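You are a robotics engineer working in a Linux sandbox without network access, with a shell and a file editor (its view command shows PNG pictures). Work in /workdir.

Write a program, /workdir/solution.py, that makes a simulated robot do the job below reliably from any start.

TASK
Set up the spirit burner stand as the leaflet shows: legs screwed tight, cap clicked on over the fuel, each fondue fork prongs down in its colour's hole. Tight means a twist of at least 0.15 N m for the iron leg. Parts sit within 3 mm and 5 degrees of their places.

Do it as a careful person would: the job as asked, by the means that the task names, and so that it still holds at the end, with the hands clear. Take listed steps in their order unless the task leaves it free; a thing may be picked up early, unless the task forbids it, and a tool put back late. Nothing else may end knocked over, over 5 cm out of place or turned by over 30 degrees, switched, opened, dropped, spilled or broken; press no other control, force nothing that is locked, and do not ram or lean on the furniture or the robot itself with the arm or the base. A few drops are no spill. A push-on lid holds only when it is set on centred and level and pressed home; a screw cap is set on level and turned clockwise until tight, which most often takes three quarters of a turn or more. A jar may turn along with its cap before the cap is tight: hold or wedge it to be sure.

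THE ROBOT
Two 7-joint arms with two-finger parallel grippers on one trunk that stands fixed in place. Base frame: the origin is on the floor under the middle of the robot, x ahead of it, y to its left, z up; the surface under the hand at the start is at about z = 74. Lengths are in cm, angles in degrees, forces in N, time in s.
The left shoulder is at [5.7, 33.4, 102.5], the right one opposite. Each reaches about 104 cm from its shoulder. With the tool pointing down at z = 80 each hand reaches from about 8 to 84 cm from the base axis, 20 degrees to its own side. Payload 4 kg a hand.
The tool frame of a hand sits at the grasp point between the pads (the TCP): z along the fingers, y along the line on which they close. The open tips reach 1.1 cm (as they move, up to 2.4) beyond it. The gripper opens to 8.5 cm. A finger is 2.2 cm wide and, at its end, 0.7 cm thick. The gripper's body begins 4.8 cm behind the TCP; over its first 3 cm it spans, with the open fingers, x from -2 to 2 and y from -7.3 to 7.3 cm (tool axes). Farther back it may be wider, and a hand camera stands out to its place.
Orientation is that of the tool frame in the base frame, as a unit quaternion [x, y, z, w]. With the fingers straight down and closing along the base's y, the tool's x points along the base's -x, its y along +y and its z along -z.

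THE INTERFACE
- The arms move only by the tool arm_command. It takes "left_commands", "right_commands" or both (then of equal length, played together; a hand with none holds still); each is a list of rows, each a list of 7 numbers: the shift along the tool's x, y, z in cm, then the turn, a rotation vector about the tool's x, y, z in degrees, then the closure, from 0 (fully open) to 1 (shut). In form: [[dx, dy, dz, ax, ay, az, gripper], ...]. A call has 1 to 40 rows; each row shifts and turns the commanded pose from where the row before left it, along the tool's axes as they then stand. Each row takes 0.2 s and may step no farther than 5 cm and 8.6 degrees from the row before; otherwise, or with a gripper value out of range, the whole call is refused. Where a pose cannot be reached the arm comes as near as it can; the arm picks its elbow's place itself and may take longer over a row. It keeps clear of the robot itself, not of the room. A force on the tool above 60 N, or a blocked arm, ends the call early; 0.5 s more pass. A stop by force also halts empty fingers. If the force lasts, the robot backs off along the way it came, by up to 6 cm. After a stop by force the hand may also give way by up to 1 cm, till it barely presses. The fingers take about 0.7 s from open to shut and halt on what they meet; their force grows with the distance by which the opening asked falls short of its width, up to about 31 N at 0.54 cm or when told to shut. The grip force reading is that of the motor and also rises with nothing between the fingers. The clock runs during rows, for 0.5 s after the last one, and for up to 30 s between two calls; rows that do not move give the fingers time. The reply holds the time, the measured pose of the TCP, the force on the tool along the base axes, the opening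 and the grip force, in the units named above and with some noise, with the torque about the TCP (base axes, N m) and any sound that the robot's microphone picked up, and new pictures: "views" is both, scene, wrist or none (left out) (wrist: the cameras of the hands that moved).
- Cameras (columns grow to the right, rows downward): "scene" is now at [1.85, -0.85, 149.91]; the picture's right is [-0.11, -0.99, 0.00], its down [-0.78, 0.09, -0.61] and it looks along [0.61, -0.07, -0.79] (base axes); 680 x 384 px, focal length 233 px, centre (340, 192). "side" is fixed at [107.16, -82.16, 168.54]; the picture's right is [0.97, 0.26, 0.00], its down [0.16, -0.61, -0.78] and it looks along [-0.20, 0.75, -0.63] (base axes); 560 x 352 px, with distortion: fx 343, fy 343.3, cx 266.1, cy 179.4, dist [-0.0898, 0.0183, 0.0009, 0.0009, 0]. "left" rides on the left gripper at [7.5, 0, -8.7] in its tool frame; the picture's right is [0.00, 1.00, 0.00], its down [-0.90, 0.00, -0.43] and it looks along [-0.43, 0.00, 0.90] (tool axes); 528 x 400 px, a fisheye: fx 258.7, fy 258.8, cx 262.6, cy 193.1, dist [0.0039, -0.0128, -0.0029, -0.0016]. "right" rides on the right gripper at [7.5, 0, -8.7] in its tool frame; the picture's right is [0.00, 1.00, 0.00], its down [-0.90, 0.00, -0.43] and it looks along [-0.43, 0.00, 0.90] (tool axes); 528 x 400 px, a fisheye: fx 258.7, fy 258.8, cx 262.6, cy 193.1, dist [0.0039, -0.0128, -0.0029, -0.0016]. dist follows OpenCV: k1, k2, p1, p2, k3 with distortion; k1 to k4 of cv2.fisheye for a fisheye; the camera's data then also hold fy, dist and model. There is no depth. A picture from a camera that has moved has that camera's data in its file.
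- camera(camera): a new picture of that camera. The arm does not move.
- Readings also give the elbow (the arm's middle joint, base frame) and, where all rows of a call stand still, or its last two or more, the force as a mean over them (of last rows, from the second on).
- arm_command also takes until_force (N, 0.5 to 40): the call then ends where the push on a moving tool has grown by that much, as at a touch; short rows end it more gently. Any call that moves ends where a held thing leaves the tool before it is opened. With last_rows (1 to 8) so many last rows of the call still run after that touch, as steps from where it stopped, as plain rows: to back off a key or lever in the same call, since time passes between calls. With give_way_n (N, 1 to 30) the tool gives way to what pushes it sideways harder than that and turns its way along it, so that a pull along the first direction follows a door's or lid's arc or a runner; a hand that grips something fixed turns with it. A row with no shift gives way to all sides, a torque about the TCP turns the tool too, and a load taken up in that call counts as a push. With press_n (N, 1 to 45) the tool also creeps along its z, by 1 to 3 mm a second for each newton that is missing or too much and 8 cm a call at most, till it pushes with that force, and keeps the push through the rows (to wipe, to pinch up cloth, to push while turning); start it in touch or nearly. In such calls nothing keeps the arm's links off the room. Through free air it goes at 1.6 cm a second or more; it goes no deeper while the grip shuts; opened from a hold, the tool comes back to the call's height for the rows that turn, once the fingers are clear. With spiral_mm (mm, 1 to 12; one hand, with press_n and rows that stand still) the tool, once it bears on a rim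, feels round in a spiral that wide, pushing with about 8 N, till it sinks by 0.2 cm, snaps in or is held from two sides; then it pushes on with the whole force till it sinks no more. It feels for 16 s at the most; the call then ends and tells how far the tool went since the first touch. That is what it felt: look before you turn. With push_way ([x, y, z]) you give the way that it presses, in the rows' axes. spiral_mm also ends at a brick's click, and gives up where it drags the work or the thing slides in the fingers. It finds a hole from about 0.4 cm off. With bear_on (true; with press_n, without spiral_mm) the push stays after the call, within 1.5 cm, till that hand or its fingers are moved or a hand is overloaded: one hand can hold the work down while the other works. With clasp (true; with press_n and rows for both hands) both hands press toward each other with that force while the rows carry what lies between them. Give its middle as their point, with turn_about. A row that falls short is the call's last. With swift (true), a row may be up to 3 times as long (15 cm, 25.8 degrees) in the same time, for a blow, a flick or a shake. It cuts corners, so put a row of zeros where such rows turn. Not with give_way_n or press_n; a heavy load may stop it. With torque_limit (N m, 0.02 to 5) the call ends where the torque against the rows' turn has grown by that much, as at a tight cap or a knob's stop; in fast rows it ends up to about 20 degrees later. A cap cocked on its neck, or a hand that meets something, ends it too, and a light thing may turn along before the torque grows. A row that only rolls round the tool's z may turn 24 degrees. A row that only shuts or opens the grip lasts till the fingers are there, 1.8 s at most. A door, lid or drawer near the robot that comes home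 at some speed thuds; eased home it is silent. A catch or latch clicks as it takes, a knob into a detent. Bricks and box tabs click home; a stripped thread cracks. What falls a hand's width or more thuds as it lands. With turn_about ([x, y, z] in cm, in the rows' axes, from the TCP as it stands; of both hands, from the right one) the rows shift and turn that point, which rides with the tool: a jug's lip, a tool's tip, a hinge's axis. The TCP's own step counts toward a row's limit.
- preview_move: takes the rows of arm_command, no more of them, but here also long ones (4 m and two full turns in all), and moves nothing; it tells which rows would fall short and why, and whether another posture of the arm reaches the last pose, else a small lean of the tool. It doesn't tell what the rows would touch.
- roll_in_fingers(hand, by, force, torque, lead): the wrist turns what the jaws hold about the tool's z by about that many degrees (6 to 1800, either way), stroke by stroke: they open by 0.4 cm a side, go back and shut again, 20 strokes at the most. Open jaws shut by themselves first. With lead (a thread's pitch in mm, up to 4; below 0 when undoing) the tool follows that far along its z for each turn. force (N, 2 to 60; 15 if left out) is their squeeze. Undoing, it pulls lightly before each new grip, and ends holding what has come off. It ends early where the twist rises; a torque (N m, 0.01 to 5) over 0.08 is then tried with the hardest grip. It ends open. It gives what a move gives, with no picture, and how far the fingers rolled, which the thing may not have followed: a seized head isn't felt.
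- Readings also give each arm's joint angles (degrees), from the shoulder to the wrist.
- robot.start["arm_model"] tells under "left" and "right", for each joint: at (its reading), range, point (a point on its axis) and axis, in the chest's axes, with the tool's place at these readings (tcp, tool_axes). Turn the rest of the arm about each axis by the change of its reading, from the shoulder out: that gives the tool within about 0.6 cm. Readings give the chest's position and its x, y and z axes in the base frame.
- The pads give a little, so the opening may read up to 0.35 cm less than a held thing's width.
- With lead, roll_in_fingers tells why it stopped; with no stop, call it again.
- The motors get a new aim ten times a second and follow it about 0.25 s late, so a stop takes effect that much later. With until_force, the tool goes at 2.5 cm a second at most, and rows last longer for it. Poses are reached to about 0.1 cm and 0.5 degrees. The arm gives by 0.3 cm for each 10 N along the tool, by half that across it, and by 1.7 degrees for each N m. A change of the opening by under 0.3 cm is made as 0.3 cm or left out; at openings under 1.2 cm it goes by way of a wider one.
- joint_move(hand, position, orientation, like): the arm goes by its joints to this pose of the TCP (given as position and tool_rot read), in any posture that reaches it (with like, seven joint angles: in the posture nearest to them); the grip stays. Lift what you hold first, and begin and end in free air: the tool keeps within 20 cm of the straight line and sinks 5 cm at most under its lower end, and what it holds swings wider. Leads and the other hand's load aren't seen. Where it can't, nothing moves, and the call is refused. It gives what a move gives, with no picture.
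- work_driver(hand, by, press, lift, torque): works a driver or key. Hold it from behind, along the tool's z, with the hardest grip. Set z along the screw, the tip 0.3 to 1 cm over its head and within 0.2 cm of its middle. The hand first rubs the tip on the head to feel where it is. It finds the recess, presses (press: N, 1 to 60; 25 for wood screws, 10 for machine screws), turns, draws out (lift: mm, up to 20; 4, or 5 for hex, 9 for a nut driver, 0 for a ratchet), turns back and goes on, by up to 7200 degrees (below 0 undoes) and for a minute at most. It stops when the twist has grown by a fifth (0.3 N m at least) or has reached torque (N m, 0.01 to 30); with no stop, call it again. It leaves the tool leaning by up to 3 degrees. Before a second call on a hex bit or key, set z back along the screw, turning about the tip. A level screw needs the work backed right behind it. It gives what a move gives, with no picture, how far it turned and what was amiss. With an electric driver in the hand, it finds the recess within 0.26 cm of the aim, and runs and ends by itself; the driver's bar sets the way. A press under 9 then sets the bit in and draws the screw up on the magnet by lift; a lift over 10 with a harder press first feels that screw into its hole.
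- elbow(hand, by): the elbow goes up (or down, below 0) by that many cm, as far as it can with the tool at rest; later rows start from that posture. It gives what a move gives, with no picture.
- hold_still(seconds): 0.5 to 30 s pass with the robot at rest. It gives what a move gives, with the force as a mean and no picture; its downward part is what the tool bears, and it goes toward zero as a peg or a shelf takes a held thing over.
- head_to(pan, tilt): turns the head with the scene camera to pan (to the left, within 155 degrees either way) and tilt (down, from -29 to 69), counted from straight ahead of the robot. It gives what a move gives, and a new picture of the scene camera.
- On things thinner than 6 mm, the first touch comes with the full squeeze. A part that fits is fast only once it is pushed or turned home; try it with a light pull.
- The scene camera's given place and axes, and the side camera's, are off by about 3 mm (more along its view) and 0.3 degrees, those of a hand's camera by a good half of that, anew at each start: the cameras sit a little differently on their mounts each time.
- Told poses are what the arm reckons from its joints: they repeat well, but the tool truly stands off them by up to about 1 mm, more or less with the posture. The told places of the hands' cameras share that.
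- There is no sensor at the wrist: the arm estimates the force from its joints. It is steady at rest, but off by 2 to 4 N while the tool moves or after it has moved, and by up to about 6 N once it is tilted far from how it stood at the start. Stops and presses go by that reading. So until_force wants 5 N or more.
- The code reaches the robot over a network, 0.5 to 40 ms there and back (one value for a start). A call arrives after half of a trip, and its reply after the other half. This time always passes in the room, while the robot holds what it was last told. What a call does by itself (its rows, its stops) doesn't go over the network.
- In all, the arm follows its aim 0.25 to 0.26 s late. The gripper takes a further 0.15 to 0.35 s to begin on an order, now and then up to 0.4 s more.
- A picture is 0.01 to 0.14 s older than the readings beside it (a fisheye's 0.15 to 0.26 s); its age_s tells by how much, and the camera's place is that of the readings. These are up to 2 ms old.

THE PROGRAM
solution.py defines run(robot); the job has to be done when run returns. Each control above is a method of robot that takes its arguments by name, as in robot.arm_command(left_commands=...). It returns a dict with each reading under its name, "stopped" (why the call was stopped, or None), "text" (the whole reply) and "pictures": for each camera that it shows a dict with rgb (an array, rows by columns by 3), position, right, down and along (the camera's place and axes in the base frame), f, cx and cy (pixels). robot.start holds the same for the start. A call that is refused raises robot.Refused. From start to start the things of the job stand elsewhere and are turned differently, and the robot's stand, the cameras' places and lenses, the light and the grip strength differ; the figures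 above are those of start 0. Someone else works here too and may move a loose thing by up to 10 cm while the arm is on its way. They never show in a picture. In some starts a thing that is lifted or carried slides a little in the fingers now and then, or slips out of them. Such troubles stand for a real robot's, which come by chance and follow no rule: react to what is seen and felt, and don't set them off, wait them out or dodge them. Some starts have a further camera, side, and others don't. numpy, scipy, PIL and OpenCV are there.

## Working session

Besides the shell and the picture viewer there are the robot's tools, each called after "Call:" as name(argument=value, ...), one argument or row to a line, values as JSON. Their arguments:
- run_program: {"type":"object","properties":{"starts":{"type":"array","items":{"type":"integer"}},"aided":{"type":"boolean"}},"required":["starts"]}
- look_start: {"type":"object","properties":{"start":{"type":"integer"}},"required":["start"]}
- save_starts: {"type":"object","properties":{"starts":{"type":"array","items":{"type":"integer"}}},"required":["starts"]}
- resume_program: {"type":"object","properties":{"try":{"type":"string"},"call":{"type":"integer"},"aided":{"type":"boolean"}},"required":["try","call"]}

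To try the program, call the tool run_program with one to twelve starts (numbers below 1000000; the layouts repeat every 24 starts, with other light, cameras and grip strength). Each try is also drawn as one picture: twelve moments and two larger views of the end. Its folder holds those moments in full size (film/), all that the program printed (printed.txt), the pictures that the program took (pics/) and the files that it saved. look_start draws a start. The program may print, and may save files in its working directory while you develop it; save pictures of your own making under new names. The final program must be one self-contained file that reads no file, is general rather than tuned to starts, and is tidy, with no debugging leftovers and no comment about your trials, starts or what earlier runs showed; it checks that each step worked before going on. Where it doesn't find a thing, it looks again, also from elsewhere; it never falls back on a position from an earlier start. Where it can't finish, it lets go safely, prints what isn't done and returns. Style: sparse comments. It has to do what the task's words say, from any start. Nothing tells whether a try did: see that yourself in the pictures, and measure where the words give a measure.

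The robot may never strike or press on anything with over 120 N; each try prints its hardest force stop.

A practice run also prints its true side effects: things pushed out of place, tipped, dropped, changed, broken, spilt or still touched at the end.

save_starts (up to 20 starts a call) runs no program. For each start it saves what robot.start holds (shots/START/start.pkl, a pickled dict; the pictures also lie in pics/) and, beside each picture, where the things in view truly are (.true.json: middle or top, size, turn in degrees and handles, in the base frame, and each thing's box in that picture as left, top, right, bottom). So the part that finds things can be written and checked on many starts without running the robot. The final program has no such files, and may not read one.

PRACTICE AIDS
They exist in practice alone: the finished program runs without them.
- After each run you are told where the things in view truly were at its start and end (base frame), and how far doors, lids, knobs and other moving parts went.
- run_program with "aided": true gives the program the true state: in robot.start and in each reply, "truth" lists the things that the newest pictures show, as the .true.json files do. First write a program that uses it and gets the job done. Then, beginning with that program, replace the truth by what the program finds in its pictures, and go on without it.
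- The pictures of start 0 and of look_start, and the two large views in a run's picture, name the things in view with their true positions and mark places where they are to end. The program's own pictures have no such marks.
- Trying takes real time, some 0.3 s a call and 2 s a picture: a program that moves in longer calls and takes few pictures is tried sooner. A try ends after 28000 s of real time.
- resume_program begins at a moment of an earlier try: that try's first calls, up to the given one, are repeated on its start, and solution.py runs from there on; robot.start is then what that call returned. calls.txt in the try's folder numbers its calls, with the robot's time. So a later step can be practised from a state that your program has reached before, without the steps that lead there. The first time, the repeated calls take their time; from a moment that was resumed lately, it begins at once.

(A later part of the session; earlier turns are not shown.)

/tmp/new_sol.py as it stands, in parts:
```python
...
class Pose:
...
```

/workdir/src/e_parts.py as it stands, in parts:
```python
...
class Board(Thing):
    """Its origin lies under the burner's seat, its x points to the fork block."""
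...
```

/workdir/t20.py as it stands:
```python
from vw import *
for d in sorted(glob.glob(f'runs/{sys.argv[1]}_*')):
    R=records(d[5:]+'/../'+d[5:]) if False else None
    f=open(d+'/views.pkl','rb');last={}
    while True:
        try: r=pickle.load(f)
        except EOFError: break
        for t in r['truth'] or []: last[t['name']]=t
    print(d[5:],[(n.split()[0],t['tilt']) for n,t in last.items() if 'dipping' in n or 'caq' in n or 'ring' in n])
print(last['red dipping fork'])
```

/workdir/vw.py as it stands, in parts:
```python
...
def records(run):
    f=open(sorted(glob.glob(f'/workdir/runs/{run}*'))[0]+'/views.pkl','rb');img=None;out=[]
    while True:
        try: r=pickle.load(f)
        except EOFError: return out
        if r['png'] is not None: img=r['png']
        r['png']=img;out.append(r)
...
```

Call:
run_program(
  starts=[168,169,170,171,172,173,174,175,176,177,178,179],
  aided=true,
)

```text
start 168: the program ran to its end; ended at 1762 s after 968 calls; force stops 0; side effects: none; picture: runs/052_start168/film.png
truly, at the start (base frame, cm): fondue board middle [65.8, 8.7, 77.5], turned -96.0 degrees; burner cup middle [77.0, -15.5, 75.2], turned -16.0 degrees; fuel tin middle [90.0, -22.5, 75.4], turned 110.0 degrees; pot ring middle [46.1, 37.5, 74.7], turned -126.0 degrees; small caquelon middle [80.3, 46.0, 77.4], turned -80.0 degrees; red dipping fork middle [58.4, -13.8, 76.1], turned -99.0 degrees; yellow dipping fork middle [57.7, -17.9, 76.1], turned -99.0 degrees; green dipping fork middle [57.0, -22.1, 76.1], turned -99.0 degrees; blue dipping fork middle [56.4, -26.2, 76.1], turned -99.0 degrees; iron leg middle [39.8, 18.7, 75.3], turned 48.0 degrees; iron leg middle [51.1, 5.3, 75.3], turned -99.0 degrees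; iron leg middle [83.4, 14.3, 75.3], turned 69.0 degrees; burner cap middle [71.7, -33.8, 75.1], turned 92.0 degrees; fork rest middle [55.4, -19.7, 75.0], turned -99.0 degrees
truly, at the end (base frame, cm): fondue board middle [64.8, 10.2, 77.5], turned -95.0 degrees; burner cup middle [65.2, 14.0, 77.2], turned 24.0 degrees; fuel tin middle [65.1, 14.0, 77.8], turned 128.0 degrees; pot ring middle [65.2, 13.9, 85.3], turned 144.0 degrees; small caquelon middle [62.7, 16.6, 88.9], turned 135.0 degrees; red dipping fork middle [58.3, 0.3, 87.0], turned 115.0 degrees; yellow dipping fork middle [61.5, -0.9, 87.0], turned -20.0 degrees; green dipping fork middle [65.8, -1.3, 87.0], turned -6.0 degrees; blue dipping fork middle [69.7, -1.6, 87.0], turned -5.0 degrees; iron leg middle [61.5, 8.7, 80.7], turned 74.0 degrees; iron leg middle [71.5, 13.4, 80.7], turned -132.0 degrees; iron leg middle [62.5, 19.8, 80.7], turned 103.0 degrees; burner cap middle [65.2, 14.0, 78.5], turned 69.0 degrees
209 s: the burner cup slipped out of the fingers
309 s: the fuel tin slipped out of the fingers
344 s: the fuel tin has moved
378 s: the fuel tin has moved
1290 s: the pot ring has moved
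end 1762 s, cpu 86 s, calls 968

start 169: the program ran to its end; ended at 2584 s after 1121 calls; force stops 0; side effects: fs leg0 on the floor; picture: runs/052_start169/film.png
truly, at the start (base frame, cm): fondue board middle [58.1, -3.5, 77.5], turned -175.0 degrees; burner cup middle [50.7, 19.5, 75.2], turned 121.0 degrees; fuel tin middle [51.6, 28.1, 75.4], turned -75.0 degrees; pot ring middle [71.3, -48.2, 74.7], turned 60.0 degrees; small caquelon middle [40.2, -45.2, 77.4], turned -90.0 degrees; red dipping fork middle [68.8, 16.6, 76.1], turned 88.0 degrees; yellow dipping fork middle [68.9, 20.8, 76.1], turned 88.0 degrees; green dipping fork middle [69.1, 25.0, 76.1], turned 88.0 degrees; blue dipping fork middle [69.3, 29.2, 76.1], turned 88.0 degrees; iron leg middle [80.1, -8.3, 75.3], turned -12.0 degrees; iron leg middle [73.1, -30.0, 75.3], turned -171.0 degrees; iron leg middle [54.1, -51.4, 75.3], turned -11.0 degrees; burner cap middle [39.9, 30.8, 75.1], turned 67.0 degrees; leaflet middle [31.1, -9.5, 87.3], turned 90.0 degrees
truly, at the end (base frame, cm): fondue board middle [58.1, -3.5, 77.5], turned -175.0 degrees; burner cup middle [61.9, -3.2, 77.2], turned 111.0 degrees; fuel tin middle [61.9, -3.3, 77.8], turned -80.0 degrees; pot ring middle [71.3, -48.2, 74.7], turned 60.0 degrees; small caquelon middle [40.2, -45.2, 77.4], turned -90.0 degrees; red dipping fork middle [68.8, 16.6, 76.1], turned 88.0 degrees; yellow dipping fork middle [68.9, 20.8, 76.1], turned 88.0 degrees; green dipping fork middle [41.1, 18.0, 74.5], turned 90.0 degrees; blue dipping fork middle [48.0, 31.7, 74.5], turned 30.0 degrees; iron leg middle [145.5, 32.2, 1.3], turned -85.0 degrees; iron leg middle [67.1, 0.4, 80.7], turned -82.0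 degrees; iron leg middle [62.4, -9.6, 80.7], turned -80.0 degrees; burner cap middle [61.9, -3.2, 78.5], turned 23.0 degrees
223 s: the burner cap has moved
767 s: the leg 3 slipped out of the fingers
1076 s: the leg 3 is not where it was
1145 s: the leg 3 is not where it was
1200 s: no way is found to bring the leg 3 to its place
1456 s: no way is found to bring the leg 3 to its place
1737 s: no way is found to bring the leg 3 to its place
2550 s: no way is found to bring the leg 3 to its place
2573 s: no way is found to bring the leg 3 to its place
Not done: fit the leg 3; fit the pot ring; fit the caquelon; fit the red fork; fit the yellow fork; fit the green fork; fit the blue fork; check the stand
end 2584 s, cpu 406 s, calls 1121

start 170: the program ran to its end; ended at 1589 s after 895 calls; force stops 0; side effects: none; picture: runs/052_start170/film.png
truly, at the start (base frame, cm): fondue board middle [63.4, -2.4, 77.5], turned 91.0 degrees; burner cup middle [47.5, 2.5, 75.2], turned 8.0 degrees; fuel tin middle [44.1, 24.4, 75.4], turned -71.0 degrees; pot ring middle [76.3, -35.3, 74.7], turned 75.0 degrees; small caquelon middle [50.1, -42.6, 77.4], turned 84.0 degrees; red dipping fork middle [68.5, 18.2, 76.1], turned 73.0 degrees; yellow dipping fork middle [69.7, 22.2, 76.1], turned 73.0 degrees; green dipping fork middle [70.9, 26.2, 76.1], turned 73.0 degrees; blue dipping fork middle [72.2, 30.2, 76.1], turned 73.0 degrees; iron leg middle [78.1, -2.0, 75.3], turned -111.0 degrees; iron leg middle [82.0, -17.3, 75.3], turned -144.0 degrees; iron leg middle [69.1, -21.6, 75.3], turned 144.0 degrees; burner cap middle [57.2, 41.7, 75.1], turned -89.0 degrees; leaflet middle [32.6, -3.0, 87.3], turned 90.0 degrees; fork rest middle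 [72.2, 23.6, 75.0], turned 73.0 degrees
truly, at the end (base frame, cm): fondue board middle [63.3, -2.5, 77.5], turned 90.0 degrees; burner cup middle [63.4, -6.3, 77.2], turned 24.0 degrees; fuel tin middle [63.5, -6.3, 77.8], turned -102.0 degrees; pot ring middle [63.3, -6.3, 85.3], turned 91.0 degrees; small caquelon middle [66.2, -8.6, 88.9], turned -40.0 degrees; red dipping fork middle [69.4, 7.7, 87.0], turned 16.0 degrees; yellow dipping fork middle [65.8, 8.5, 87.0], turned 120.0 degrees; green dipping fork middle [61.7, 8.5, 87.0], turned 120.0 degrees; blue dipping fork middle [57.8, 8.5, 87.0], turned 121.0 degrees; iron leg middle [66.6, -11.8, 80.7], turned -99.0 degrees; iron leg middle [57.0, -6.3, 80.7], turned -55.0 degrees; iron leg middle [66.5, -0.7, 80.7], turned -88.0 degrees; burner cap middle [63.4, -6.3, 78.5], turned -118.0 degrees
end 1589 s, cpu 60 s, calls 895

start 171: the program ran to its end; ended at 1458 s after 776 calls; force stops 0; side effects: none; picture: runs/052_start171/film.png
truly, at the start (base frame, cm): fondue board middle [56.3, 2.9, 77.5], turned 8.0 degrees; burner cup middle [78.4, -37.2, 75.2], turned 92.0 degrees; fuel tin middle [79.6, -16.5, 75.4], turned 102.0 degrees; pot ring middle [58.3, 41.0, 74.7], turned -94.0 degrees; small caquelon middle [81.6, 40.7, 77.4], turned -45.0 degrees; red dipping fork middle [53.4, -14.6, 76.1], turned -81.0 degrees; yellow dipping fork middle [54.0, -18.8, 76.1], turned -81.0 degrees; green dipping fork middle [54.7, -22.9, 76.1], turned -81.0 degrees; blue dipping fork middle [55.4, -27.1, 76.1], turned -81.0 degrees; iron leg middle [45.1, 19.1, 75.3], turned 104.0 degrees; iron leg middle [38.7, 22.7, 75.3], turned -70.0 degrees; iron leg middle [57.3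, 21.3, 75.3], turned 48.0 degrees; burner cap middle [58.7, -43.9, 75.1], turned -179.0 degrees; fork rest middle [52.4, -21.2, 75.0], turned -81.0 degrees
truly, at the end (base frame, cm): fondue board middle [56.3, 3.0, 77.5], turned 8.0 degrees; burner cup middle [52.6, 2.5, 77.2], turned -172.0 degrees; fuel tin middle [52.6, 2.4, 77.8], turned -174.0 degrees; pot ring middle [52.6, 2.5, 85.3], turned -113.0 degrees; small caquelon middle [51.8, 5.9, 88.9], turned 102.0 degrees; red dipping fork middle [68.1, -1.4, 87.0], turned 112.0 degrees; yellow dipping fork middle [67.9, 2.8, 87.0], turned 38.0 degrees; green dipping fork middle [66.1, 7.3, 86.9], turned 31.0 degrees; blue dipping fork middle [65.9, 10.0, 87.0], turned -22.0 degrees; iron leg middle [51.7, 8.8, 80.7], turned -82.0 degrees; iron leg middle [58.5, 0.0, 80.7], turned 159.0 degrees; iron leg middle [47.5, -1.4, 80.7], turned 43.0 degrees; burner cap middle [52.6, 2.5, 78.5], turned -127.0 degrees
101 s: the burner cup has moved
1007 s: the caquelon has moved
1041 s: the caquelon has moved
end 1458 s, cpu 52 s, calls 776

start 172: the program ran to its end; ended at 1431 s after 790 calls; force stops 0; side effects: none; picture: runs/052_start172/film.png
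truly, at the start (base frame, cm): fondue board middle [59.6, 3.6, 77.5], turned 99.0 degrees; burner cup middle [55.0, -43.0, 75.2], turned -16.0 degrees; fuel tin middle [76.5, -41.8, 75.4], turned -121.0 degrees; pot ring middle [42.6, 35.4, 74.7], turned -13.0 degrees; small caquelon middle [75.9, 34.2, 77.4], turned -88.0 degrees; red dipping fork middle [61.9, -17.4, 76.1], turned -83.0 degrees; yellow dipping fork middle [62.4, -21.6, 76.1], turned -83.0 degrees; green dipping fork middle [62.9, -25.8, 76.1], turned -83.0 degrees; blue dipping fork middle [63.4, -29.9, 76.1], turned -83.0 degrees; iron leg middle [31.8, 8.0, 75.3], turned 48.0 degrees; iron leg middle [57.6, 35.7, 75.3], turned -67.0 degrees; iron leg middle [76.9, 13.4, 75.3], turned 9.0 degrees; burner cap middle [82.4, -27.8, 75.1], turned 145.0 degrees; fork rest middle [60.6, -23.9, 75.0], turned -83.0 degrees
truly, at the end (base frame, cm): fondue board middle [59.6, 3.5, 77.5], turned 99.0 degrees; burner cup middle [60.2, -0.1, 77.2], turned 35.0 degrees; fuel tin middle [60.1, -0.2, 77.8], turned -78.0 degrees; pot ring middle [60.3, -0.1, 85.3], turned 99.0 degrees; small caquelon middle [63.1, -2.2, 88.9], turned -31.0 degrees; red dipping fork middle [64.4, 15.4, 87.0], turned 129.0 degrees; yellow dipping fork middle [60.4, 14.8, 87.0], turned 128.0 degrees; green dipping fork middle [56.6, 14.2, 87.0], turned 127.0 degrees; blue dipping fork middle [52.5, 13.8, 87.0], turned 144.0 degrees; iron leg middle [53.9, -1.1, 80.7], turned -135.0 degrees; iron leg middle [64.2, -5.2, 80.7], turned 105.0 degrees; iron leg middle [62.5, 5.8, 80.7], turned -75.0 degrees; burner cap middle [60.2, -0.1, 78.5], turned -145.0 degrees
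155 s: the fuel tin has moved
end 1431 s, cpu 44 s, calls 790

start 173: the program ran to its end; ended at 1833 s after 1045 calls; force stops 0; side effects: none; picture: runs/052_start173/film.png
truly, at the start (base frame, cm): fondue board middle [70.9, -5.9, 77.5], turned -89.0 degrees; burner cup middle [66.7, 36.8, 75.2], turned -133.0 degrees; fuel tin middle [79.5, 28.2, 75.4], turned -79.0 degrees; pot ring middle [78.6, -38.4, 74.7], turned -8.0 degrees; small caquelon middle [43.7, -42.3, 77.4], turned -139.0 degrees; red dipping fork middle [60.7, 13.1, 76.1], turned 92.0 degrees; yellow dipping fork middle [60.5, 17.2, 76.1], turned 92.0 degrees; green dipping fork middle [60.4, 21.4, 76.1], turned 92.0 degrees; blue dipping fork middle [60.3, 25.6, 76.1], turned 92.0 degrees; iron leg middle [85.9, 10.8, 75.3], turned 60.0 degrees; iron leg middle [52.5, 1.5, 75.3], turned 107.0 degrees; iron leg middle [54.0, -13.4, 75.3], turned -127.0 degrees; burner cap middle [52.7, 35.0, 75.1], turned -125.0 degrees; leaflet middle [36.1, -4.5, 87.3], turned 90.0 degrees; fork rest middle [62.5, 19.4, 75.0], turned 92.0 degrees
truly, at the end (base frame, cm): fondue board middle [61.8, -7.1, 77.5], turned -69.0 degrees; burner cup middle [60.5, -3.6, 77.2], turned -171.0 degrees; fuel tin middle [60.4, -3.5, 77.8], turned -131.0 degrees; pot ring middle [60.4, -3.6, 85.3], turned 51.0 degrees; small caquelon middle [57.0, -2.4, 88.9], turned 162.0 degrees; red dipping fork middle [60.7, -19.4, 87.0], turned 82.0 degrees; yellow dipping fork middle [63.9, -18.6, 87.0], turned 7.0 degrees; green dipping fork middle [67.6, -16.8, 87.0], turned 6.0 degrees; blue dipping fork middle [71.3, -16.0, 86.9], turned 8.0 degrees; iron leg middle [59.5, -10.0, 80.7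], turned 111.0 degrees; iron leg middle [55.4, 0.3, 80.7], turned 80.0 degrees; iron leg middle [66.4, -1.3, 80.7], turned -75.0 degrees; burner cap middle [60.5, -3.6, 78.5], turned -146.0 degrees
end 1833 s, cpu 63 s, calls 1045

start 174: the program ran to its end; ended at 1598 s after 935 calls; force stops 0; side effects: none; picture: runs/052_start174/film.png
truly, at the start (base frame, cm): fondue board middle [69.5, -4.2, 77.5], turned 90.0 degrees; burner cup middle [52.5, -1.7, 75.2], turned -62.0 degrees; fuel tin middle [74.5, 36.6, 75.4], turned -50.0 degrees; pot ring middle [86.1, -39.8, 74.7], turned -18.0 degrees; small caquelon middle [47.9, -48.2, 77.4], turned -46.0 degrees; red dipping fork middle [65.3, 15.1, 76.1], turned 98.0 degrees; yellow dipping fork middle [64.7, 19.3, 76.1], turned 98.0 degrees; green dipping fork middle [64.1, 23.5, 76.1], turned 98.0 degrees; blue dipping fork middle [63.5, 27.6, 76.1], turned 98.0 degrees; iron leg middle [68.2, -24.0, 75.3], turned -55.0 degrees; iron leg middle [51.5, -13.0, 75.3], turned -127.0 degrees; iron leg middle [88.6, -13.3, 75.3], turned 115.0 degrees; burner cap middle [46.5, 30.6, 75.1], turned 141.0 degrees; leaflet middle [36.1, -4.5, 87.3], turned 90.0 degrees; fork rest middle [66.4, 21.7, 75.0], turned 98.0 degrees
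truly, at the end (base frame, cm): fondue board middle [66.3, -9.8, 77.5], turned 85.0 degrees; burner cup middle [66.0, -13.6, 77.2], turned -84.0 degrees; fuel tin middle [66.1, -13.6, 77.8], turned -119.0 degrees; pot ring middle [66.0, -13.6, 85.3], turned 85.0 degrees; small caquelon middle [68.5, -16.1, 88.9], turned -45.0 degrees; red dipping fork middle [73.3, -0.1, 87.0], turned 10.0 degrees; yellow dipping fork middle [69.6, 0.9, 87.0], turned 115.0 degrees; green dipping fork middle [65.6, 1.2, 87.0], turned 115.0 degrees; blue dipping fork middle [61.6, 1.6, 87.0], turned 115.0 degrees; iron leg middle [68.7, -19.4, 80.7], turned -68.0 degrees; iron leg middle [59.6, -13.0, 80.7], turned 86.0 degrees; iron leg middle [69.6, -8.3, 80.7], turned 62.0 degrees; burner cap middle [66.0, -13.6, 78.5], turned 55.0 degrees
end 1598 s, cpu 53 s, calls 935

start 175: the program ran to its end; ended at 1729 s after 970 calls; force stops 0; side effects: none; picture: runs/052_start175/film.png
truly, at the start (base frame, cm): fondue board middle [81.9, -9.1, 77.5], turned -12.0 degrees; burner cup middle [52.9, 8.9, 75.2], turned -4.0 degrees; fuel tin middle [46.2, 12.6, 75.4], turned -13.0 degrees; pot ring middle [66.2, -48.0, 74.7], turned -4.0 degrees; small caquelon middle [47.9, -47.5, 77.4], turned 95.0 degrees; red dipping fork middle [68.9, 8.5, 76.1], turned 83.0 degrees; yellow dipping fork middle [69.4, 12.6, 76.1], turned 83.0 degrees; green dipping fork middle [69.9, 16.8, 76.1], turned 83.0 degrees; blue dipping fork middle [70.5, 21.0, 76.1], turned 83.0 degrees; iron leg middle [58.3, -10.3, 75.3], turned 113.0 degrees; iron leg middle [54.7, -22.5, 75.3], turned 38.0 degrees; iron leg middle [68.3, -32.5, 75.3], turned 13.0 degrees; burner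 cap middle [50.3, 21.8, 75.1], turned -122.0 degrees; leaflet middle [35.0, -13.4, 87.3], turned 86.0 degrees; fork rest middle [71.6, 14.5, 75.0], turned 83.0 degrees
truly, at the end (base frame, cm): fondue board middle [68.9, -9.7, 77.5], turned -9.0 degrees; burner cup middle [65.3, -9.1, 77.2], turned -28.0 degrees; fuel tin middle [65.2, -9.2, 77.8], turned -35.0 degrees; pot ring middle [65.2, -9.1, 85.3], turned -8.0 degrees; small caquelon middle [62.6, -11.6, 88.9], turned -139.0 degrees; red dipping fork middle [79.2, -17.5, 87.0], turned 67.0 degrees; yellow dipping fork middle [79.5, -14.3, 86.9], turned 23.0 degrees; green dipping fork middle [80.0, -9.9, 87.0], turned 21.0 degrees; blue dipping fork middle [80.9, -5.7, 87.0], turned 66.0 degrees; iron leg middle [59.2, -11.5, 80.7], turned -50.0 degrees; iron leg middle [66.1, -2.8, 80.7], turned -64.0 degrees; iron leg middle [70.2, -13.1, 80.7], turned 77.0 degrees; burner cap middle [65.3, -9.1, 78.5], turned -146.0 degrees
246 s: the fuel tin has moved
614 s: the leg 2 has moved
end 1729 s, cpu 57 s, calls 970

start 176: the program ran to its end; ended at 1483 s after 812 calls; force stops 0; side effects: none; picture: runs/052_start176/film.png
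truly, at the start (base frame, cm): fondue board middle [49.3, 4.6, 77.5], turned -2.0 degrees; burner cup middle [72.5, 7.6, 75.2], turned -149.0 degrees; fuel tin middle [75.3, -11.8, 75.4], turned 151.0 degrees; pot ring middle [48.9, 36.0, 74.7], turned 78.0 degrees; small caquelon middle [79.9, 48.9, 77.4], turned 63.0 degrees; red dipping fork middle [55.7, -15.1, 76.1], turned -83.0 degrees; yellow dipping fork middle [56.2, -19.3, 76.1], turned -83.0 degrees; green dipping fork middle [56.7, -23.4, 76.1], turned -83.0 degrees; blue dipping fork middle [57.2, -27.6, 76.1], turned -83.0 degrees; iron leg middle [73.6, 25.6, 75.3], turned 108.0 degrees; iron leg middle [39.7, 20.4, 75.3], turned 154.0 degrees; iron leg middle [74.1, 15.9, 75.3], turned -7.0 degrees; burner cap middle [78.1, -31.2, 75.1], turned -49.0 degrees; fork rest middle [54.5, -21.6, 75.0], turned -83.0 degrees
truly, at the end (base frame, cm): fondue board middle [49.2, 4.6, 77.5], turned -2.0 degrees; burner cup middle [45.4, 4.9, 77.2], turned -179.0 degrees; fuel tin middle [45.4, 4.8, 77.8], turned -108.0 degrees; pot ring middle [45.5, 4.8, 85.3], turned 118.0 degrees; small caquelon middle [43.1, 2.2, 88.9], turned -132.0 degrees; red dipping fork middle [60.3, -1.5, 87.0], turned 117.0 degrees; yellow dipping fork middle [59.6, 1.7, 87.0], turned -32.0 degrees; green dipping fork middle [59.7, 5.6, 87.0], turned -31.0 degrees; blue dipping fork middle [59.8, 9.7, 87.0], turned -31.0 degrees; iron leg middle [45.7, 11.2, 80.7], turned 63.0 degrees; iron leg middle [39.8, 1.8, 80.7], turned 135.0 degrees; iron leg middle [50.9, 1.4, 80.7], turned -170.0 degrees; burner cap middle [45.4, 4.9, 78.5], turned 70.0 degrees
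718 s: the leg 3 is not where it was
end 1483 s, cpu 54 s, calls 812

start 177: the program ran to its end; ended at 1784 s after 964 calls; force stops 0; side effects: none; picture: runs/052_start177/film.png
truly, at the start (base frame, cm): fondue board middle [59.8, -1.0, 77.5], turned 19.0 degrees; burner cup middle [48.2, 22.4, 75.2], turned -25.0 degrees; fuel tin middle [34.2, 25.0, 75.4], turned -77.0 degrees; pot ring middle [74.5, -37.3, 74.7], turned 173.0 degrees; small caquelon middle [47.4, -41.5, 77.4], turned 92.0 degrees; red dipping fork middle [67.4, 18.1, 76.1], turned 87.0 degrees; yellow dipping fork middle [67.7, 22.3, 76.1], turned 87.0 degrees; green dipping fork middle [67.9, 26.5, 76.1], turned 87.0 degrees; blue dipping fork middle [68.1, 30.7, 76.1], turned 87.0 degrees; iron leg middle [84.4, 0.0, 75.3], turned 58.0 degrees; iron leg middle [62.4, -33.8, 75.3], turned 97.0 degrees; iron leg middle [63.2, -19.6, 75.3], turned 159.0 degrees; burner cap middle [58.1, 38.5, 75.1], turned -177.0 degrees; leaflet middle [31.6, -5.8, 87.3], turned 91.0 degrees; fork rest middle [69.8, 24.3, 75.0], turned 87.0 degrees
truly, at the end (base frame, cm): fondue board middle [59.7, -1.0, 77.5], turned 19.0 degrees; burner cup middle [56.1, -2.2, 77.2], turned -33.0 degrees; fuel tin middle [56.2, -2.2, 77.8], turned -101.0 degrees; pot ring middle [56.2, -2.1, 85.3], turned 139.0 degrees; small caquelon middle [54.9, -5.4, 88.9], turned -111.0 degrees; red dipping fork middle [72.5, -3.2, 87.0], turned 94.0 degrees; yellow dipping fork middle [71.1, 0.6, 87.0], turned 94.0 degrees; green dipping fork middle [69.8, 4.3, 87.0], turned 79.0 degrees; blue dipping fork middle [67.8, 7.7, 87.0], turned -11.0 degrees; iron leg middle [52.0, -7.0, 80.7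], turned 97.0 degrees; iron leg middle [54.1, 3.9, 80.7], turned -49.0 degrees; iron leg middle [62.5, -3.4, 80.7], turned -67.0 degrees; burner cap middle [56.1, -2.2, 78.5], turned 143.0 degrees
372 s: the leg 1 has moved
1136 s: the pot ring slipped out of the fingers
1664 s: the blue fork slipped out of the fingers
end 1784 s, cpu 124 s, calls 964

start 178: the program ran to its end; ended at 1520 s after 855 calls; force stops 0; side effects: none; picture: runs/052_start178/film.png
truly, at the start (base frame, cm): fondue board middle [50.3, 3.4, 77.5], turned -115.0 degrees; burner cup middle [71.7, -27.7, 75.2], turned 24.0 degrees; fuel tin middle [79.3, -23.2, 75.4], turned -153.0 degrees; pot ring middle [57.6, 47.6, 74.7], turned -6.0 degrees; small caquelon middle [80.9, 42.4, 77.4], turned 85.0 degrees; red dipping fork middle [54.0, -17.5, 76.1], turned -85.0 degrees; yellow dipping fork middle [54.4, -21.7, 76.1], turned -85.0 degrees; green dipping fork middle [54.8, -25.9, 76.1], turned -85.0 degrees; blue dipping fork middle [55.2, -30.0, 76.1], turned -85.0 degrees; iron leg middle [72.7, 5.6, 75.3], turned 52.0 degrees; iron leg middle [52.0, 34.0, 75.3], turned 179.0 degrees; iron leg middle [71.9, 21.2, 75.3], turned -99.0 degrees; burner cap middle [62.2, -42.3, 75.1], turned -132.0 degrees; fork rest middle [52.6, -23.9, 75.0], turned -85.0 degrees
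truly, at the end (base frame, cm): fondue board middle [50.3, 3.5, 77.5], turned -115.0 degrees; burner cup middle [51.9, 6.9, 77.2], turned 61.0 degrees; fuel tin middle [51.9, 6.9, 77.8], turned -72.0 degrees; pot ring middle [51.9, 6.9, 85.3], turned 4.0 degrees; small caquelon middle [50.5, 10.1, 88.9], turned 115.0 degrees; red dipping fork middle [40.7, -3.4, 87.0], turned 125.0 degrees; yellow dipping fork middle [44.4, -4.8, 87.0], turned 138.0 degrees; green dipping fork middle [47.9, -6.8, 87.0], turned 125.0 degrees; blue dipping fork middle [50.7, -9.3, 87.0], turned -41.0 degrees; iron leg middle [51.3, 13.3, 80.7], turned -80.0 degrees; iron leg middle [46.6, 3.2, 80.7], turned 164.0 degrees; iron leg middle [57.7, 4.2, 80.7], turned -136.0 degrees; burner cap middle [51.9, 6.9, 78.5], turned -84.0 degrees
287 s: the leg 1 slipped out of the fingers
1019 s: the pot ring has moved
1102 s: the caquelon slipped out of the fingers
end 1520 s, cpu 46 s, calls 855

start 179: the program ran to its end; ended at 1419 s after 766 calls; force stops 0; side effects: none; picture: runs/052_start179/film.png
truly, at the start (base frame, cm): fondue board middle [52.0, 9.5, 77.5], turned 162.0 degrees; burner cup middle [84.1, -13.0, 75.2], turned -133.0 degrees; fuel tin middle [49.1, -28.7, 75.4], turned -110.0 degrees; pot ring middle [47.5, 41.4, 74.7], turned -53.0 degrees; small caquelon middle [80.3, 59.3, 77.4], turned 114.0 degrees; red dipping fork middle [66.2, -7.6, 76.1], turned -90.0 degrees; yellow dipping fork middle [66.1, -11.8, 76.1], turned -90.0 degrees; green dipping fork middle [66.1, -16.0, 76.1], turned -90.0 degrees; blue dipping fork middle [66.1, -20.2, 76.1], turned -90.0 degrees; iron leg middle [66.3, 40.7, 75.3], turned 81.0 degrees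; iron leg middle [76.4, 24.2, 75.3], turned -157.0 degrees; iron leg middle [82.8, 40.9, 75.3], turned 155.0 degrees; burner cap middle [68.0, -33.1, 75.1], turned -137.0 degrees; fork rest middle [64.1, -13.8, 75.0], turned -90.0 degrees
truly, at the end (base frame, cm): fondue board middle [52.0, 9.5, 77.5], turned 162.0 degrees; burner cup middle [55.5, 8.4, 77.2], turned -137.0 degrees; fuel tin middle [55.6, 8.4, 77.8], turned -83.0 degrees; pot ring middle [55.6, 8.4, 85.3], turned 42.0 degrees; small caquelon middle [58.5, 10.2, 88.9], turned 32.0 degrees; red dipping fork middle [44.0, 19.0, 87.0], turned 133.0 degrees; yellow dipping fork middle [42.8, 15.1, 87.0], turned 132.0 degrees; green dipping fork middle [40.2, 10.6, 87.0], turned 133.0 degrees; blue dipping fork middle [40.3, 7.5, 87.0], turned 133.0 degrees; iron leg middle [61.8, 9.7, 80.7], turned 101.0 degrees; iron leg middle [51.2, 13.1, 80.7], turned 79.0 degrees; iron leg middle [53.6, 2.3, 80.7], turned 59.0 degrees; burner cap middle [55.5, 8.4, 78.5], turned -95.0 degrees
end 1419 s, cpu 48 s, calls 766
```

```bash
cd /workdir && python t20.py 052 | cut -c1-230; grep -n "caquelon" runs/052_start171/log.txt | cut -c1-200 | head -60
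```

```text
052_start168 [('pot', 0), ('small', 0), ('red', 2), ('yellow', 3), ('green', 3), ('blue', 2)]
052_start169 [('pot', 0), ('small', 0), ('red', 90), ('yellow', 90), ('green', 90), ('blue', 90)]
052_start170 [('pot', 0), ('small', 0), ('red', 3), ('yellow', 3), ('green', 2), ('blue', 3)]
052_start171 [('pot', 0), ('small', 0), ('red', 2), ('yellow', 5), ('green', 7), ('blue', 1)]
052_start172 [('pot', 0), ('small', 0), ('red', 2), ('yellow', 3), ('green', 3), ('blue', 3)]
052_start173 [('pot', 0), ('small', 0), ('red', 3), ('yellow', 4), ('green', 1), ('blue', 7)]
052_start174 [('pot', 0), ('small', 0), ('red', 2), ('yellow', 2), ('green', 1), ('blue', 2)]
052_start175 [('pot', 0), ('small', 0), ('red', 3), ('yellow', 6), ('green', 2), ('blue', 2)]
052_start176 [('pot', 0), ('small', 0), ('red', 3), ('yellow', 3), ('green', 4), ('blue', 3)]
052_start177 [('pot', 0), ('small', 0), ('red', 3), ('yellow', 3), ('green', 3), ('blue', 2)]
052_start178 [('pot', 0), ('small', 0), ('red', 2), ('yellow', 4), ('green', 2), ('blue', 3)]
052_start179 [('pot', 0), ('small', 0), ('red', 3), ('yellow', 3), ('green', 6), ('blue', 2)]
{'name': 'red dipping fork', 'centre': [44.0, 19.0, 87.0], 'size': [1.1, 1.1, 22.0], 'yaw': 133.0, 'tilt': 3, 'foot_top_z': [76.0, 98.0]}
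3:[20s c20] survey unsure: [('board', [57.0, 4.0]), ('burner cup', [78.0, -36.0]), ('fuel tin', [79.0, -16.0]), ('burner cap', [58.0, -43.0]), ('leg 1', [45.0, 20.0]), ('leg 2', [57.0, 22.0]), ('leg 3
15:[80s c62]   locate caquelon True 0.87/205 at [79.14 43.16 80.  ] by [ 0.6  -0.22 -0.  ] 1.2deg
192:[996s c486] grasp caquelon left cost 3.0 tilt 0 to [52.53  2.47 85.32]
193:[1003s c491]   locate caquelon True 0.64/151 at [79.08 42.98 80.  ] by [-0.05 -0.18  0.  ] 1.0deg
194:[1007s c494]   locate caquelon True 0.82/109 at [79.09 43.18 80.  ] by [ 0.   0.2 -0. ] 147.5deg
195:[1007s c494] !! 1007 s: the caquelon has moved
197:[1016s c500] survey unsure: [('caquelon', [79.0, 43.0])] missing: []
198:[1024s c505]   locate caquelon True 0.83/197 at [79.14 43.19 80.  ] by [ 0.05  0.01 -0.  ] 1.9deg
199:[1024s c505] grasp caquelon left cost 3.2 tilt 0 to [52.53  2.47 85.32]
200:[1037s c510]   locate caquelon True 0.77/157 at [79.12 43.23 80.  ] by [-0.02  0.04 -0.  ] 5.0deg
201:[1041s c513]   locate caquelon True 0.80/139 at [79.13 43.22 80.  ] by [ 0.01 -0.02  0.  ] 7.2deg
202:[1041s c513] !! 1041 s: the caquelon has moved
204:[1059s c520] survey unsure: [('caquelon', [79.0, 43.0])] missing: []
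205:[1067s c525]   locate caquelon True 0.84/198 at [79.11 43.13 80.  ] by [-0.02 -0.09 -0.  ] 1.6deg
206:[1067s c525] grasp caquelon left cost 3.2 tilt 0 to [52.53  2.47 85.32]
207:[1080s c530]   locate caquelon True 0.79/150 at [79.09 43.23 80.  ] by [-0.03  0.1  -0.  ] 0.5deg
208:[1084s c533]   locate caquelon True 0.80/136 at [79.12 43.22 80.  ] by [ 0.04 -0.01 -0.  ] 2.6deg
209:[1087s c536]   locate caquelon True 0.76/119 at [79.13 43.2  80.  ] by [ 0.01 -0.02 -0.  ] 0.1deg
211:[1095s c544]     fit caquelon hand 0.40/98 [-0.04  0.18 -0.12] 1.7deg
212:[1095s c544]     fit caquelon hand 0.74/97 [-0.36  0.26 -0.05] 0.8deg
213:[1108s c550]     fit caquelon hand 0.59/97 [-0.   -0.01 -0.01] 0.1deg
214:[1108s c550]     fit caquelon hand 0.64/96 [ 0.02 -0.01  0.11] 1.3deg
215:[1108s c550]     fit caquelon hand 0.60/96 [-0.05  0.    0.7 ] 0.7deg
216:[1108s c550]     fit caquelon hand 0.55/100 [0.03 0.02 1.59] 1.4deg
217:[1108s c550]     fit caquelon hand 0.21/110 [-0.06  0.32  0.73] 12.0deg
218:[1108s c550]     fit caquelon hand 0.60/95 [ 0.04 -0.01 -0.66] 2.7deg
219:[1108s c550]     fit caquelon hand 0.61/96 [ 0.09 -0.02 -1.45] 1.4deg
222:[1111s c553]     fit caquelon hand 0.57/97 [ 0.  0. -0.] 0.1deg
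223:[1111s c553]     fit caquelon hand 0.58/95 [-0.01  0.01 -0.03] 2.4deg
224:[1111s c553]     fit caquelon hand 0.59/98 [-0.01  0.01  0.77] 2.8deg
225:[1111s c553]     fit caquelon hand 0.58/100 [-0.01  0.03  1.45] 1.0deg
226:[1111s c553]     fit caquelon hand 0.22/111 [0.01 0.35 0.78] 12.0deg
227:[1111s c553]     fit caquelon hand 0.58/95 [ 0.    0.   -0.79] 2.4deg
228:[1111s c553]     fit caquelon hand 0.59/95 [ 0.04 -0.01 -1.55] 0.3deg
231:[1118s c559]   LOWERED caquelon 0.21 off [-0. -0.] F [-0.2 -0.4 -0.8]
232:[1122s c563]   locate caquelon True 0.58/144 at [52.31  2.62 91.32] by [-0.17  0.2   0.  ] 2.1deg
233:[1122s c563] DONE caquelon [-0.14  0.22 11.32] -127.9 lean 0.0
322:[1452s c774]   locate caquelon True 0.68/205 at [52.49  2.5  91.32] by [-0.02  0.07  0.  ] 0.5deg
323:[1452s c774] DONE caquelon [-0.01  0.07 11.32] -129.5 lean 0.0
```

```bash
cd /workdir && awk '/DONE leg 2/{f=1} f' runs/052_start169/log.txt | cut -c1-220 | head -70
```

```text
[732s c368] DONE leg 2 [-5.54 -3.2   2.  ] -90.0 lean 0.0
[739s c373] leaflet 0.63 [40.49 -9.64] 0
[739s c373] survey unsure: [] missing: []
[739s c373] grasp leg 3 right cost 5.4 tilt 15 to [47.67  9.5  75.25]
[752s c379]   locate leg 3 True 0.92/143 at [80.19 -8.29 75.25] by [0.08 0.01 0.  ] 0.0deg
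[755s c382]   locate leg 3 True 0.93/142 at [80.14 -8.31 75.25] by [-0.05 -0.01  0.  ] 0.0deg
[758s c385]   locate leg 3 True 0.85/117 at [80.17 -8.31 75.25] by [ 0.03 -0.    0.  ] 0.1deg
[762s c390]   grasped 2.58
[765s c393]     fit leg 3 hand 0.89/96 [ 0.   -0.01  0.03] 0.2deg
[767s c394]   stopped joint_move stopped (right hand): the held thing left the tool; the commanded pose is now the measured one
[767s c394]   SWING the leg 3 slipped out of the fingers [ 20.   54.6 -29.3  40.8  28.4  74.2 -17.6] [ 19.57  54.73 -30.    41.13  28.93  73.97 -17.82] [70.02  0.94 96.59] [70.05  0.92 96.44]
[767s c394] !! 767 s: the leg 3 slipped out of the fingers
[771s c396]   heard thud, thud arm_command
[780s c401]   LANDED [('iron leg', [145.5, 32.2, 1.3], 90), ('iron leg', [67.1, 0.4, 80.7], 0), ('iron leg', [62.4, -9.6, 80.7], 0)]
[780s c401] leaflet 0.65 [40.49 -9.68] 0
[780s c401] survey unsure: [('leg 3', [80.0, -8.0])] missing: []
[790s c407]   locate leg 3 False 0.25/127 at [ 69.96 -10.62  77.25] by [-10.16  -2.35  -2.03] 145.7deg
[812s c412]   locate leg 3 False 0.18/140 at [81.33 -8.1  79.28] by [1.22 0.16 0.  ] 2.8deg
[830s c418] survey unsure: [('leg 3', [45.0, -7.0])] missing: []
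[838s c423]   locate leg 3 False 0.44/63 at [45.12 -7.52 75.25] by [ 0.22 -0.69  0.  ] 3.8deg
[854s c429]   locate leg 3 False 0.40/57 at [44.95 -5.2  75.25] by [0.04 1.63 0.  ] 3.2deg
[874s c434] survey unsure: [('leg 3', [71.0, -1.0])] missing: []
[891s c440]   locate leg 3 False 0.30/142 at [69.41 -6.39 77.25] by [-1.49 -5.77 -0.  ] 6.2deg
[904s c444]   locate leg 3 False 0.39/105 at [69.93  0.15 77.25] by [-0.97  0.77 -0.  ] 2.4deg
[922s c450] survey unsure: [] missing: ['leg 3']
[925s c453] survey unsure: [] missing: ['leg 3']
[930s c456] survey unsure: [] missing: ['leg 3']
[934s c459] survey unsure: [('leg 3', [65.0, 14.0])] missing: []
[940s c462]   locate leg 3 False 0.40/147 at [71.34 19.11 76.8 ] by [6.8  5.52 0.  ] 91.9deg
[954s c466]   locate leg 3 False 0.39/135 at [66.43 21.86 76.8 ] by [1.89 8.27 0.  ] 93.0deg
[964s c470] survey unsure: [('leg 3', [77.0, 20.0])] missing: []
[976s c474]   locate leg 3 False 0.31/127 at [76.44 21.56 76.8 ] by [-0.19  1.39  0.  ] 4.5deg
[997s c478]   locate leg 3 False 0.29/129 at [76.48 20.83 76.8 ] by [-0.15  0.66  0.  ] 9.6deg
[1021s c484] survey unsure: [('leg 3', [58.0, -13.0])] missing: []
[1034s c488]   locate leg 3 False 0.42/133 at [ 57.89 -13.42  75.25] by [-0.26 -0.07  0.  ] 0.2deg
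[1055s c493]   locate leg 3 True 0.68/62 at [65.77 -9.   77.25] by [7.61 4.36 2.  ] 176.3deg
[1055s c493] grasp leg 3 right cost 5.4 tilt 0 to [56.33  9.5  75.25]
[1076s c500]   locate leg 3 False 0.33/89 at [66.47 -4.48 80.7 ] by [0.71 4.52 3.45] 90.4deg
[1076s c500] !! 1076 s: the leg 3 is not where it was
[1095s c507] leaflet 0.53 [40.53 -9.56] 0
[1095s c507] survey unsure: [('leg 3', [66.0, -9.0])] missing: []
[1114s c514]   locate leg 3 False 0.30/99 at [61.15 -6.73 77.25] by [-4.61  2.26  0.  ] 179.5deg
[1128s c519]   locate leg 3 True 0.66/71 at [ 61.85 -13.03  77.25] by [-3.92 -4.04  0.  ] 109.1deg
[1128s c519] grasp leg 3 right cost 6.0 tilt 45 to [ 58. -18.  74.]
[1145s c527]   locate leg 3 False 0.29/101 at [ 62.9  -11.27  78.7 ] by [1.06 1.77 1.45] 125.6deg
[1145s c527] !! 1145 s: the leg 3 is not where it was
[1164s c533] leaflet 0.54 [40.53 -9.6 ] 0
[1164s c533] survey unsure: [('leg 3', [65.0, -11.0])] missing: []
[1183s c539]   locate leg 3 False 0.84/123 at [62.5  -9.84 80.92] by [-2.79  1.13  3.67] 132.6deg
[1200s c545]   locate leg 3 True 0.50/74 at [70.94  0.67 77.25] by [ 5.65 11.65 -0.  ] 13.9deg
[1200s c545] !! 1200 s: no way is found to bring the leg 3 to its place
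[1215s c552] leaflet 0.51 [40.52 -9.59] 0
[1215s c552] survey unsure: [('leg 3', [71.0, 1.0])] missing: []
[1234s c558]   locate leg 3 False 0.25/130 at [71.12  1.32 77.25] by [ 0.18  0.65 -0.  ] 3.5deg
[1255s c565]   locate leg 3 False 0.34/92 at [70.74  1.68 77.25] by [-0.2   1.01  0.  ] 19.7deg
[1267s c570] survey unsure: [('leg 3', [43.0, 2.0])] missing: []
[1275s c575]   locate leg 3 False 0.31/87 at [45.4  -8.59 77.25] by [  2.   -10.42   2.  ] 174.4deg
[1292s c581]   locate leg 3 False 0.37/52 at [44.37  0.16 75.25] by [ 0.98 -1.68  0.  ] 9.5deg
[1312s c587] survey unsure: [('leg 3', [45.0, -8.0])] missing: []
[1320s c592]   locate leg 3 False 0.47/64 at [45.05 -6.67 75.25] by [-0.09  1.22 -0.  ] 0.5deg
[1334s c597]   locate leg 3 False 0.39/76 at [44.83 -9.22 75.25] by [-0.32 -1.32 -0.  ] 7.1deg
[1355s c602] survey unsure: [] missing: ['leg 3']
[1358s c605] survey unsure: [] missing: ['leg 3']
[1363s c608] survey unsure: [] missing: ['leg 3']
[1367s c611] survey unsure: [('leg 3', [63.0, 14.0])] missing: []
[1373s c614]   locate leg 3 True 0.50/117 at [72.88 19.04 76.8 ] by [9.91 4.88 0.  ] 68.9deg
[1373s c614] grasp green fork left cost 5.9 tilt 0 to [30.   18.   74.55]
[1385s c619]   locate green fork True 0.99/153 at [75.66 24.77 76.1 ] by [-0.04  0.06 -0.  ] 0.1deg
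[1388s c622]   locate green fork True 0.88/152 at [75.59 24.75 76.1 ] by [-0.08 -0.02 -0.  ] 0.2deg
[1392s c625]   locate green fork True 0.76/135 at [75.53 24.76 76.1 ] by [-0.06  0.01  0.  ] 0.2deg
```

```bash
cd /workdir && cat > t85.py <<'E'
from vw import *
for d in sorted(glob.glob(f'runs/{sys.argv[1]}_*')):
    R=records(d[5:]);out=[]
    for c in Board.holes:
        fits=[r for r in R if r['name']==c+' fork' and r['kind']=='fit']
        if not fits or Pose(*fits[-1]['pose']).z[2]<0.9: continue
        f=Pose(*fits[-1]['pose']); L=[r for r in R if r['name']==c+' fork' and r['kind']=='locate' and r['n']>fits[-1]['n']]
        T=[t for t in R[-1]['truth'] if t['name'].startswith(c)] or [t for t in L[0]['truth'] if t['name'].startswith(c)]
        t=T[0]; B=Pose(*R[-1]['world']['board']); dd=np.r_[np.array(t['centre'][:2])-(B@Board.holes[c])[:2],0]
        s=f"T{t['tilt']} d{dd@f.R[:,0]:5.2f},{dd@f.R[:,1]:5.2f} m"
        for r in L[:2]:
            z=np.degrees(Pose(*r['pose']).z); s+=f" {z@f.R[:,0]:4.1f},{z@f.R[:,1]:4.1f}"
        out.append(s)
    print(d[-3:],' | '.join(out))
E
python t85.py 052
```

```text
168 T2 d 0.58, 0.04 m  5.9, 0.4  4.0, 0.7 | T3 d 0.60,-0.06 m  4.8, 0.0 -3.5,-2.5 | T3 d 0.55, 0.10 m  5.6, 0.2  3.3, 0.7 | T2 d 0.47, 0.02 m  4.7,-0.3  3.5,-1.5
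169 
170 T3 d 0.71,-0.12 m  4.5, 0.1  3.6,-1.2 | T3 d 0.46,-0.15 m  5.7, 0.1  3.2, 0.1 | T2 d 0.39,-0.08 m  3.5, 0.1  3.4, 1.7 | T3 d 0.48,-0.11 m  5.5,-0.5  3.8, 0.4
171 T2 d 0.45,-0.01 m  4.1,-0.4  2.7,-0.1 | T5 d 0.15, 0.84 m  5.5, 0.9  0.3, 5.3 | T7 d-1.05, 0.18 m  4.0, 0.2 -7.4, 0.5 | T1 d 0.37,-0.03 m  5.1,-0.5  1.7,-0.9
172 T2 d 0.46, 0.03 m  6.6,-0.0  1.9,-0.3 | T3 d 0.42, 0.06 m  5.2, 0.1  2.8,-0.1 | T3 d 0.54,-0.04 m  5.1, 0.1  2.9,-0.5 | T3 d 0.58, 0.06 m  5.8, 0.1  3.4, 0.1
173 T3 d 0.62, 0.03 m  3.2, 0.2  3.0, 1.3 | T4 d 0.72, 0.01 m  6.2,-0.4  3.7,-0.4 | T1 d 0.37, 0.02 m  2.9,-0.2  1.2,-0.6 | T7 d 1.01,-0.07 m  8.1, 0.1  6.4,-0.4
174 T2 d 0.59, 0.14 m  2.9, 0.4  3.1,-1.6 | T2 d 0.52,-0.14 m  1.8,-0.2  1.7,-0.1 | T1 d 0.48,-0.18 m  2.2, 0.5  0.9,-0.1 | T2 d 0.49,-0.13 m  3.1, 0.6  3.7,-1.6
175 T3 d 0.58, 0.05 m  5.4, 0.6  2.7, 0.5 | T6 d 0.96,-0.11 m  8.7,-0.7  6.7,-0.9 | T2 d 0.51,-0.04 m  6.4,-0.0  2.6,-0.0 | T2 d 0.51,-0.04 m  4.3,-0.6  2.2,-0.9
176 T3 d 0.78, 0.01 m  5.7, 0.0  3.5, 1.2 | T3 d 0.45, 0.09 m  6.5,-0.8  3.6,-1.6 | T4 d 0.56, 0.09 m  5.2,-0.1  3.8,-0.5 | T3 d 0.50,-0.01 m  4.8,-0.6  2.8,-0.9
177 T3 d 0.53,-0.15 m  4.4, 0.3  2.9, 0.5 | T3 d 0.45,-0.13 m  5.5, 0.3  2.8, 0.1 | T3 d 0.50,-0.08 m  5.5,-0.6  2.6,-0.9 | T2 d 0.58,-0.09 m  4.0,-1.0 -1.3, 3.3
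178 T2 d 0.49,-0.07 m  3.6,-0.5  3.2,-1.1 | T4 d 0.74,-0.06 m  4.9, 0.6  4.7,-0.3 | T2 d 0.46,-0.04 m  4.8,-0.1  5.2, 1.0 | T3 d 0.71, 0.05 m  6.9,-0.4  4.1,-1.5
179 T3 d 0.54,-0.00 m  7.4,-0.0  2.5,-0.4 | T3 d 0.50,-0.09 m  5.6,-0.7  3.1,-1.0 | T6 d-0.99, 0.32 m  2.0, 0.1 -6.5, 4.6 | T2 d 0.47,-0.04 m  6.0, 0.4  3.0, 0.1
```

```bash
cd /workdir && python vw.py 052_start171 491:caqf 494:caqf 505:caqf 513:caqf 563:caqf 774:caqf
```

```text
(no output)
```

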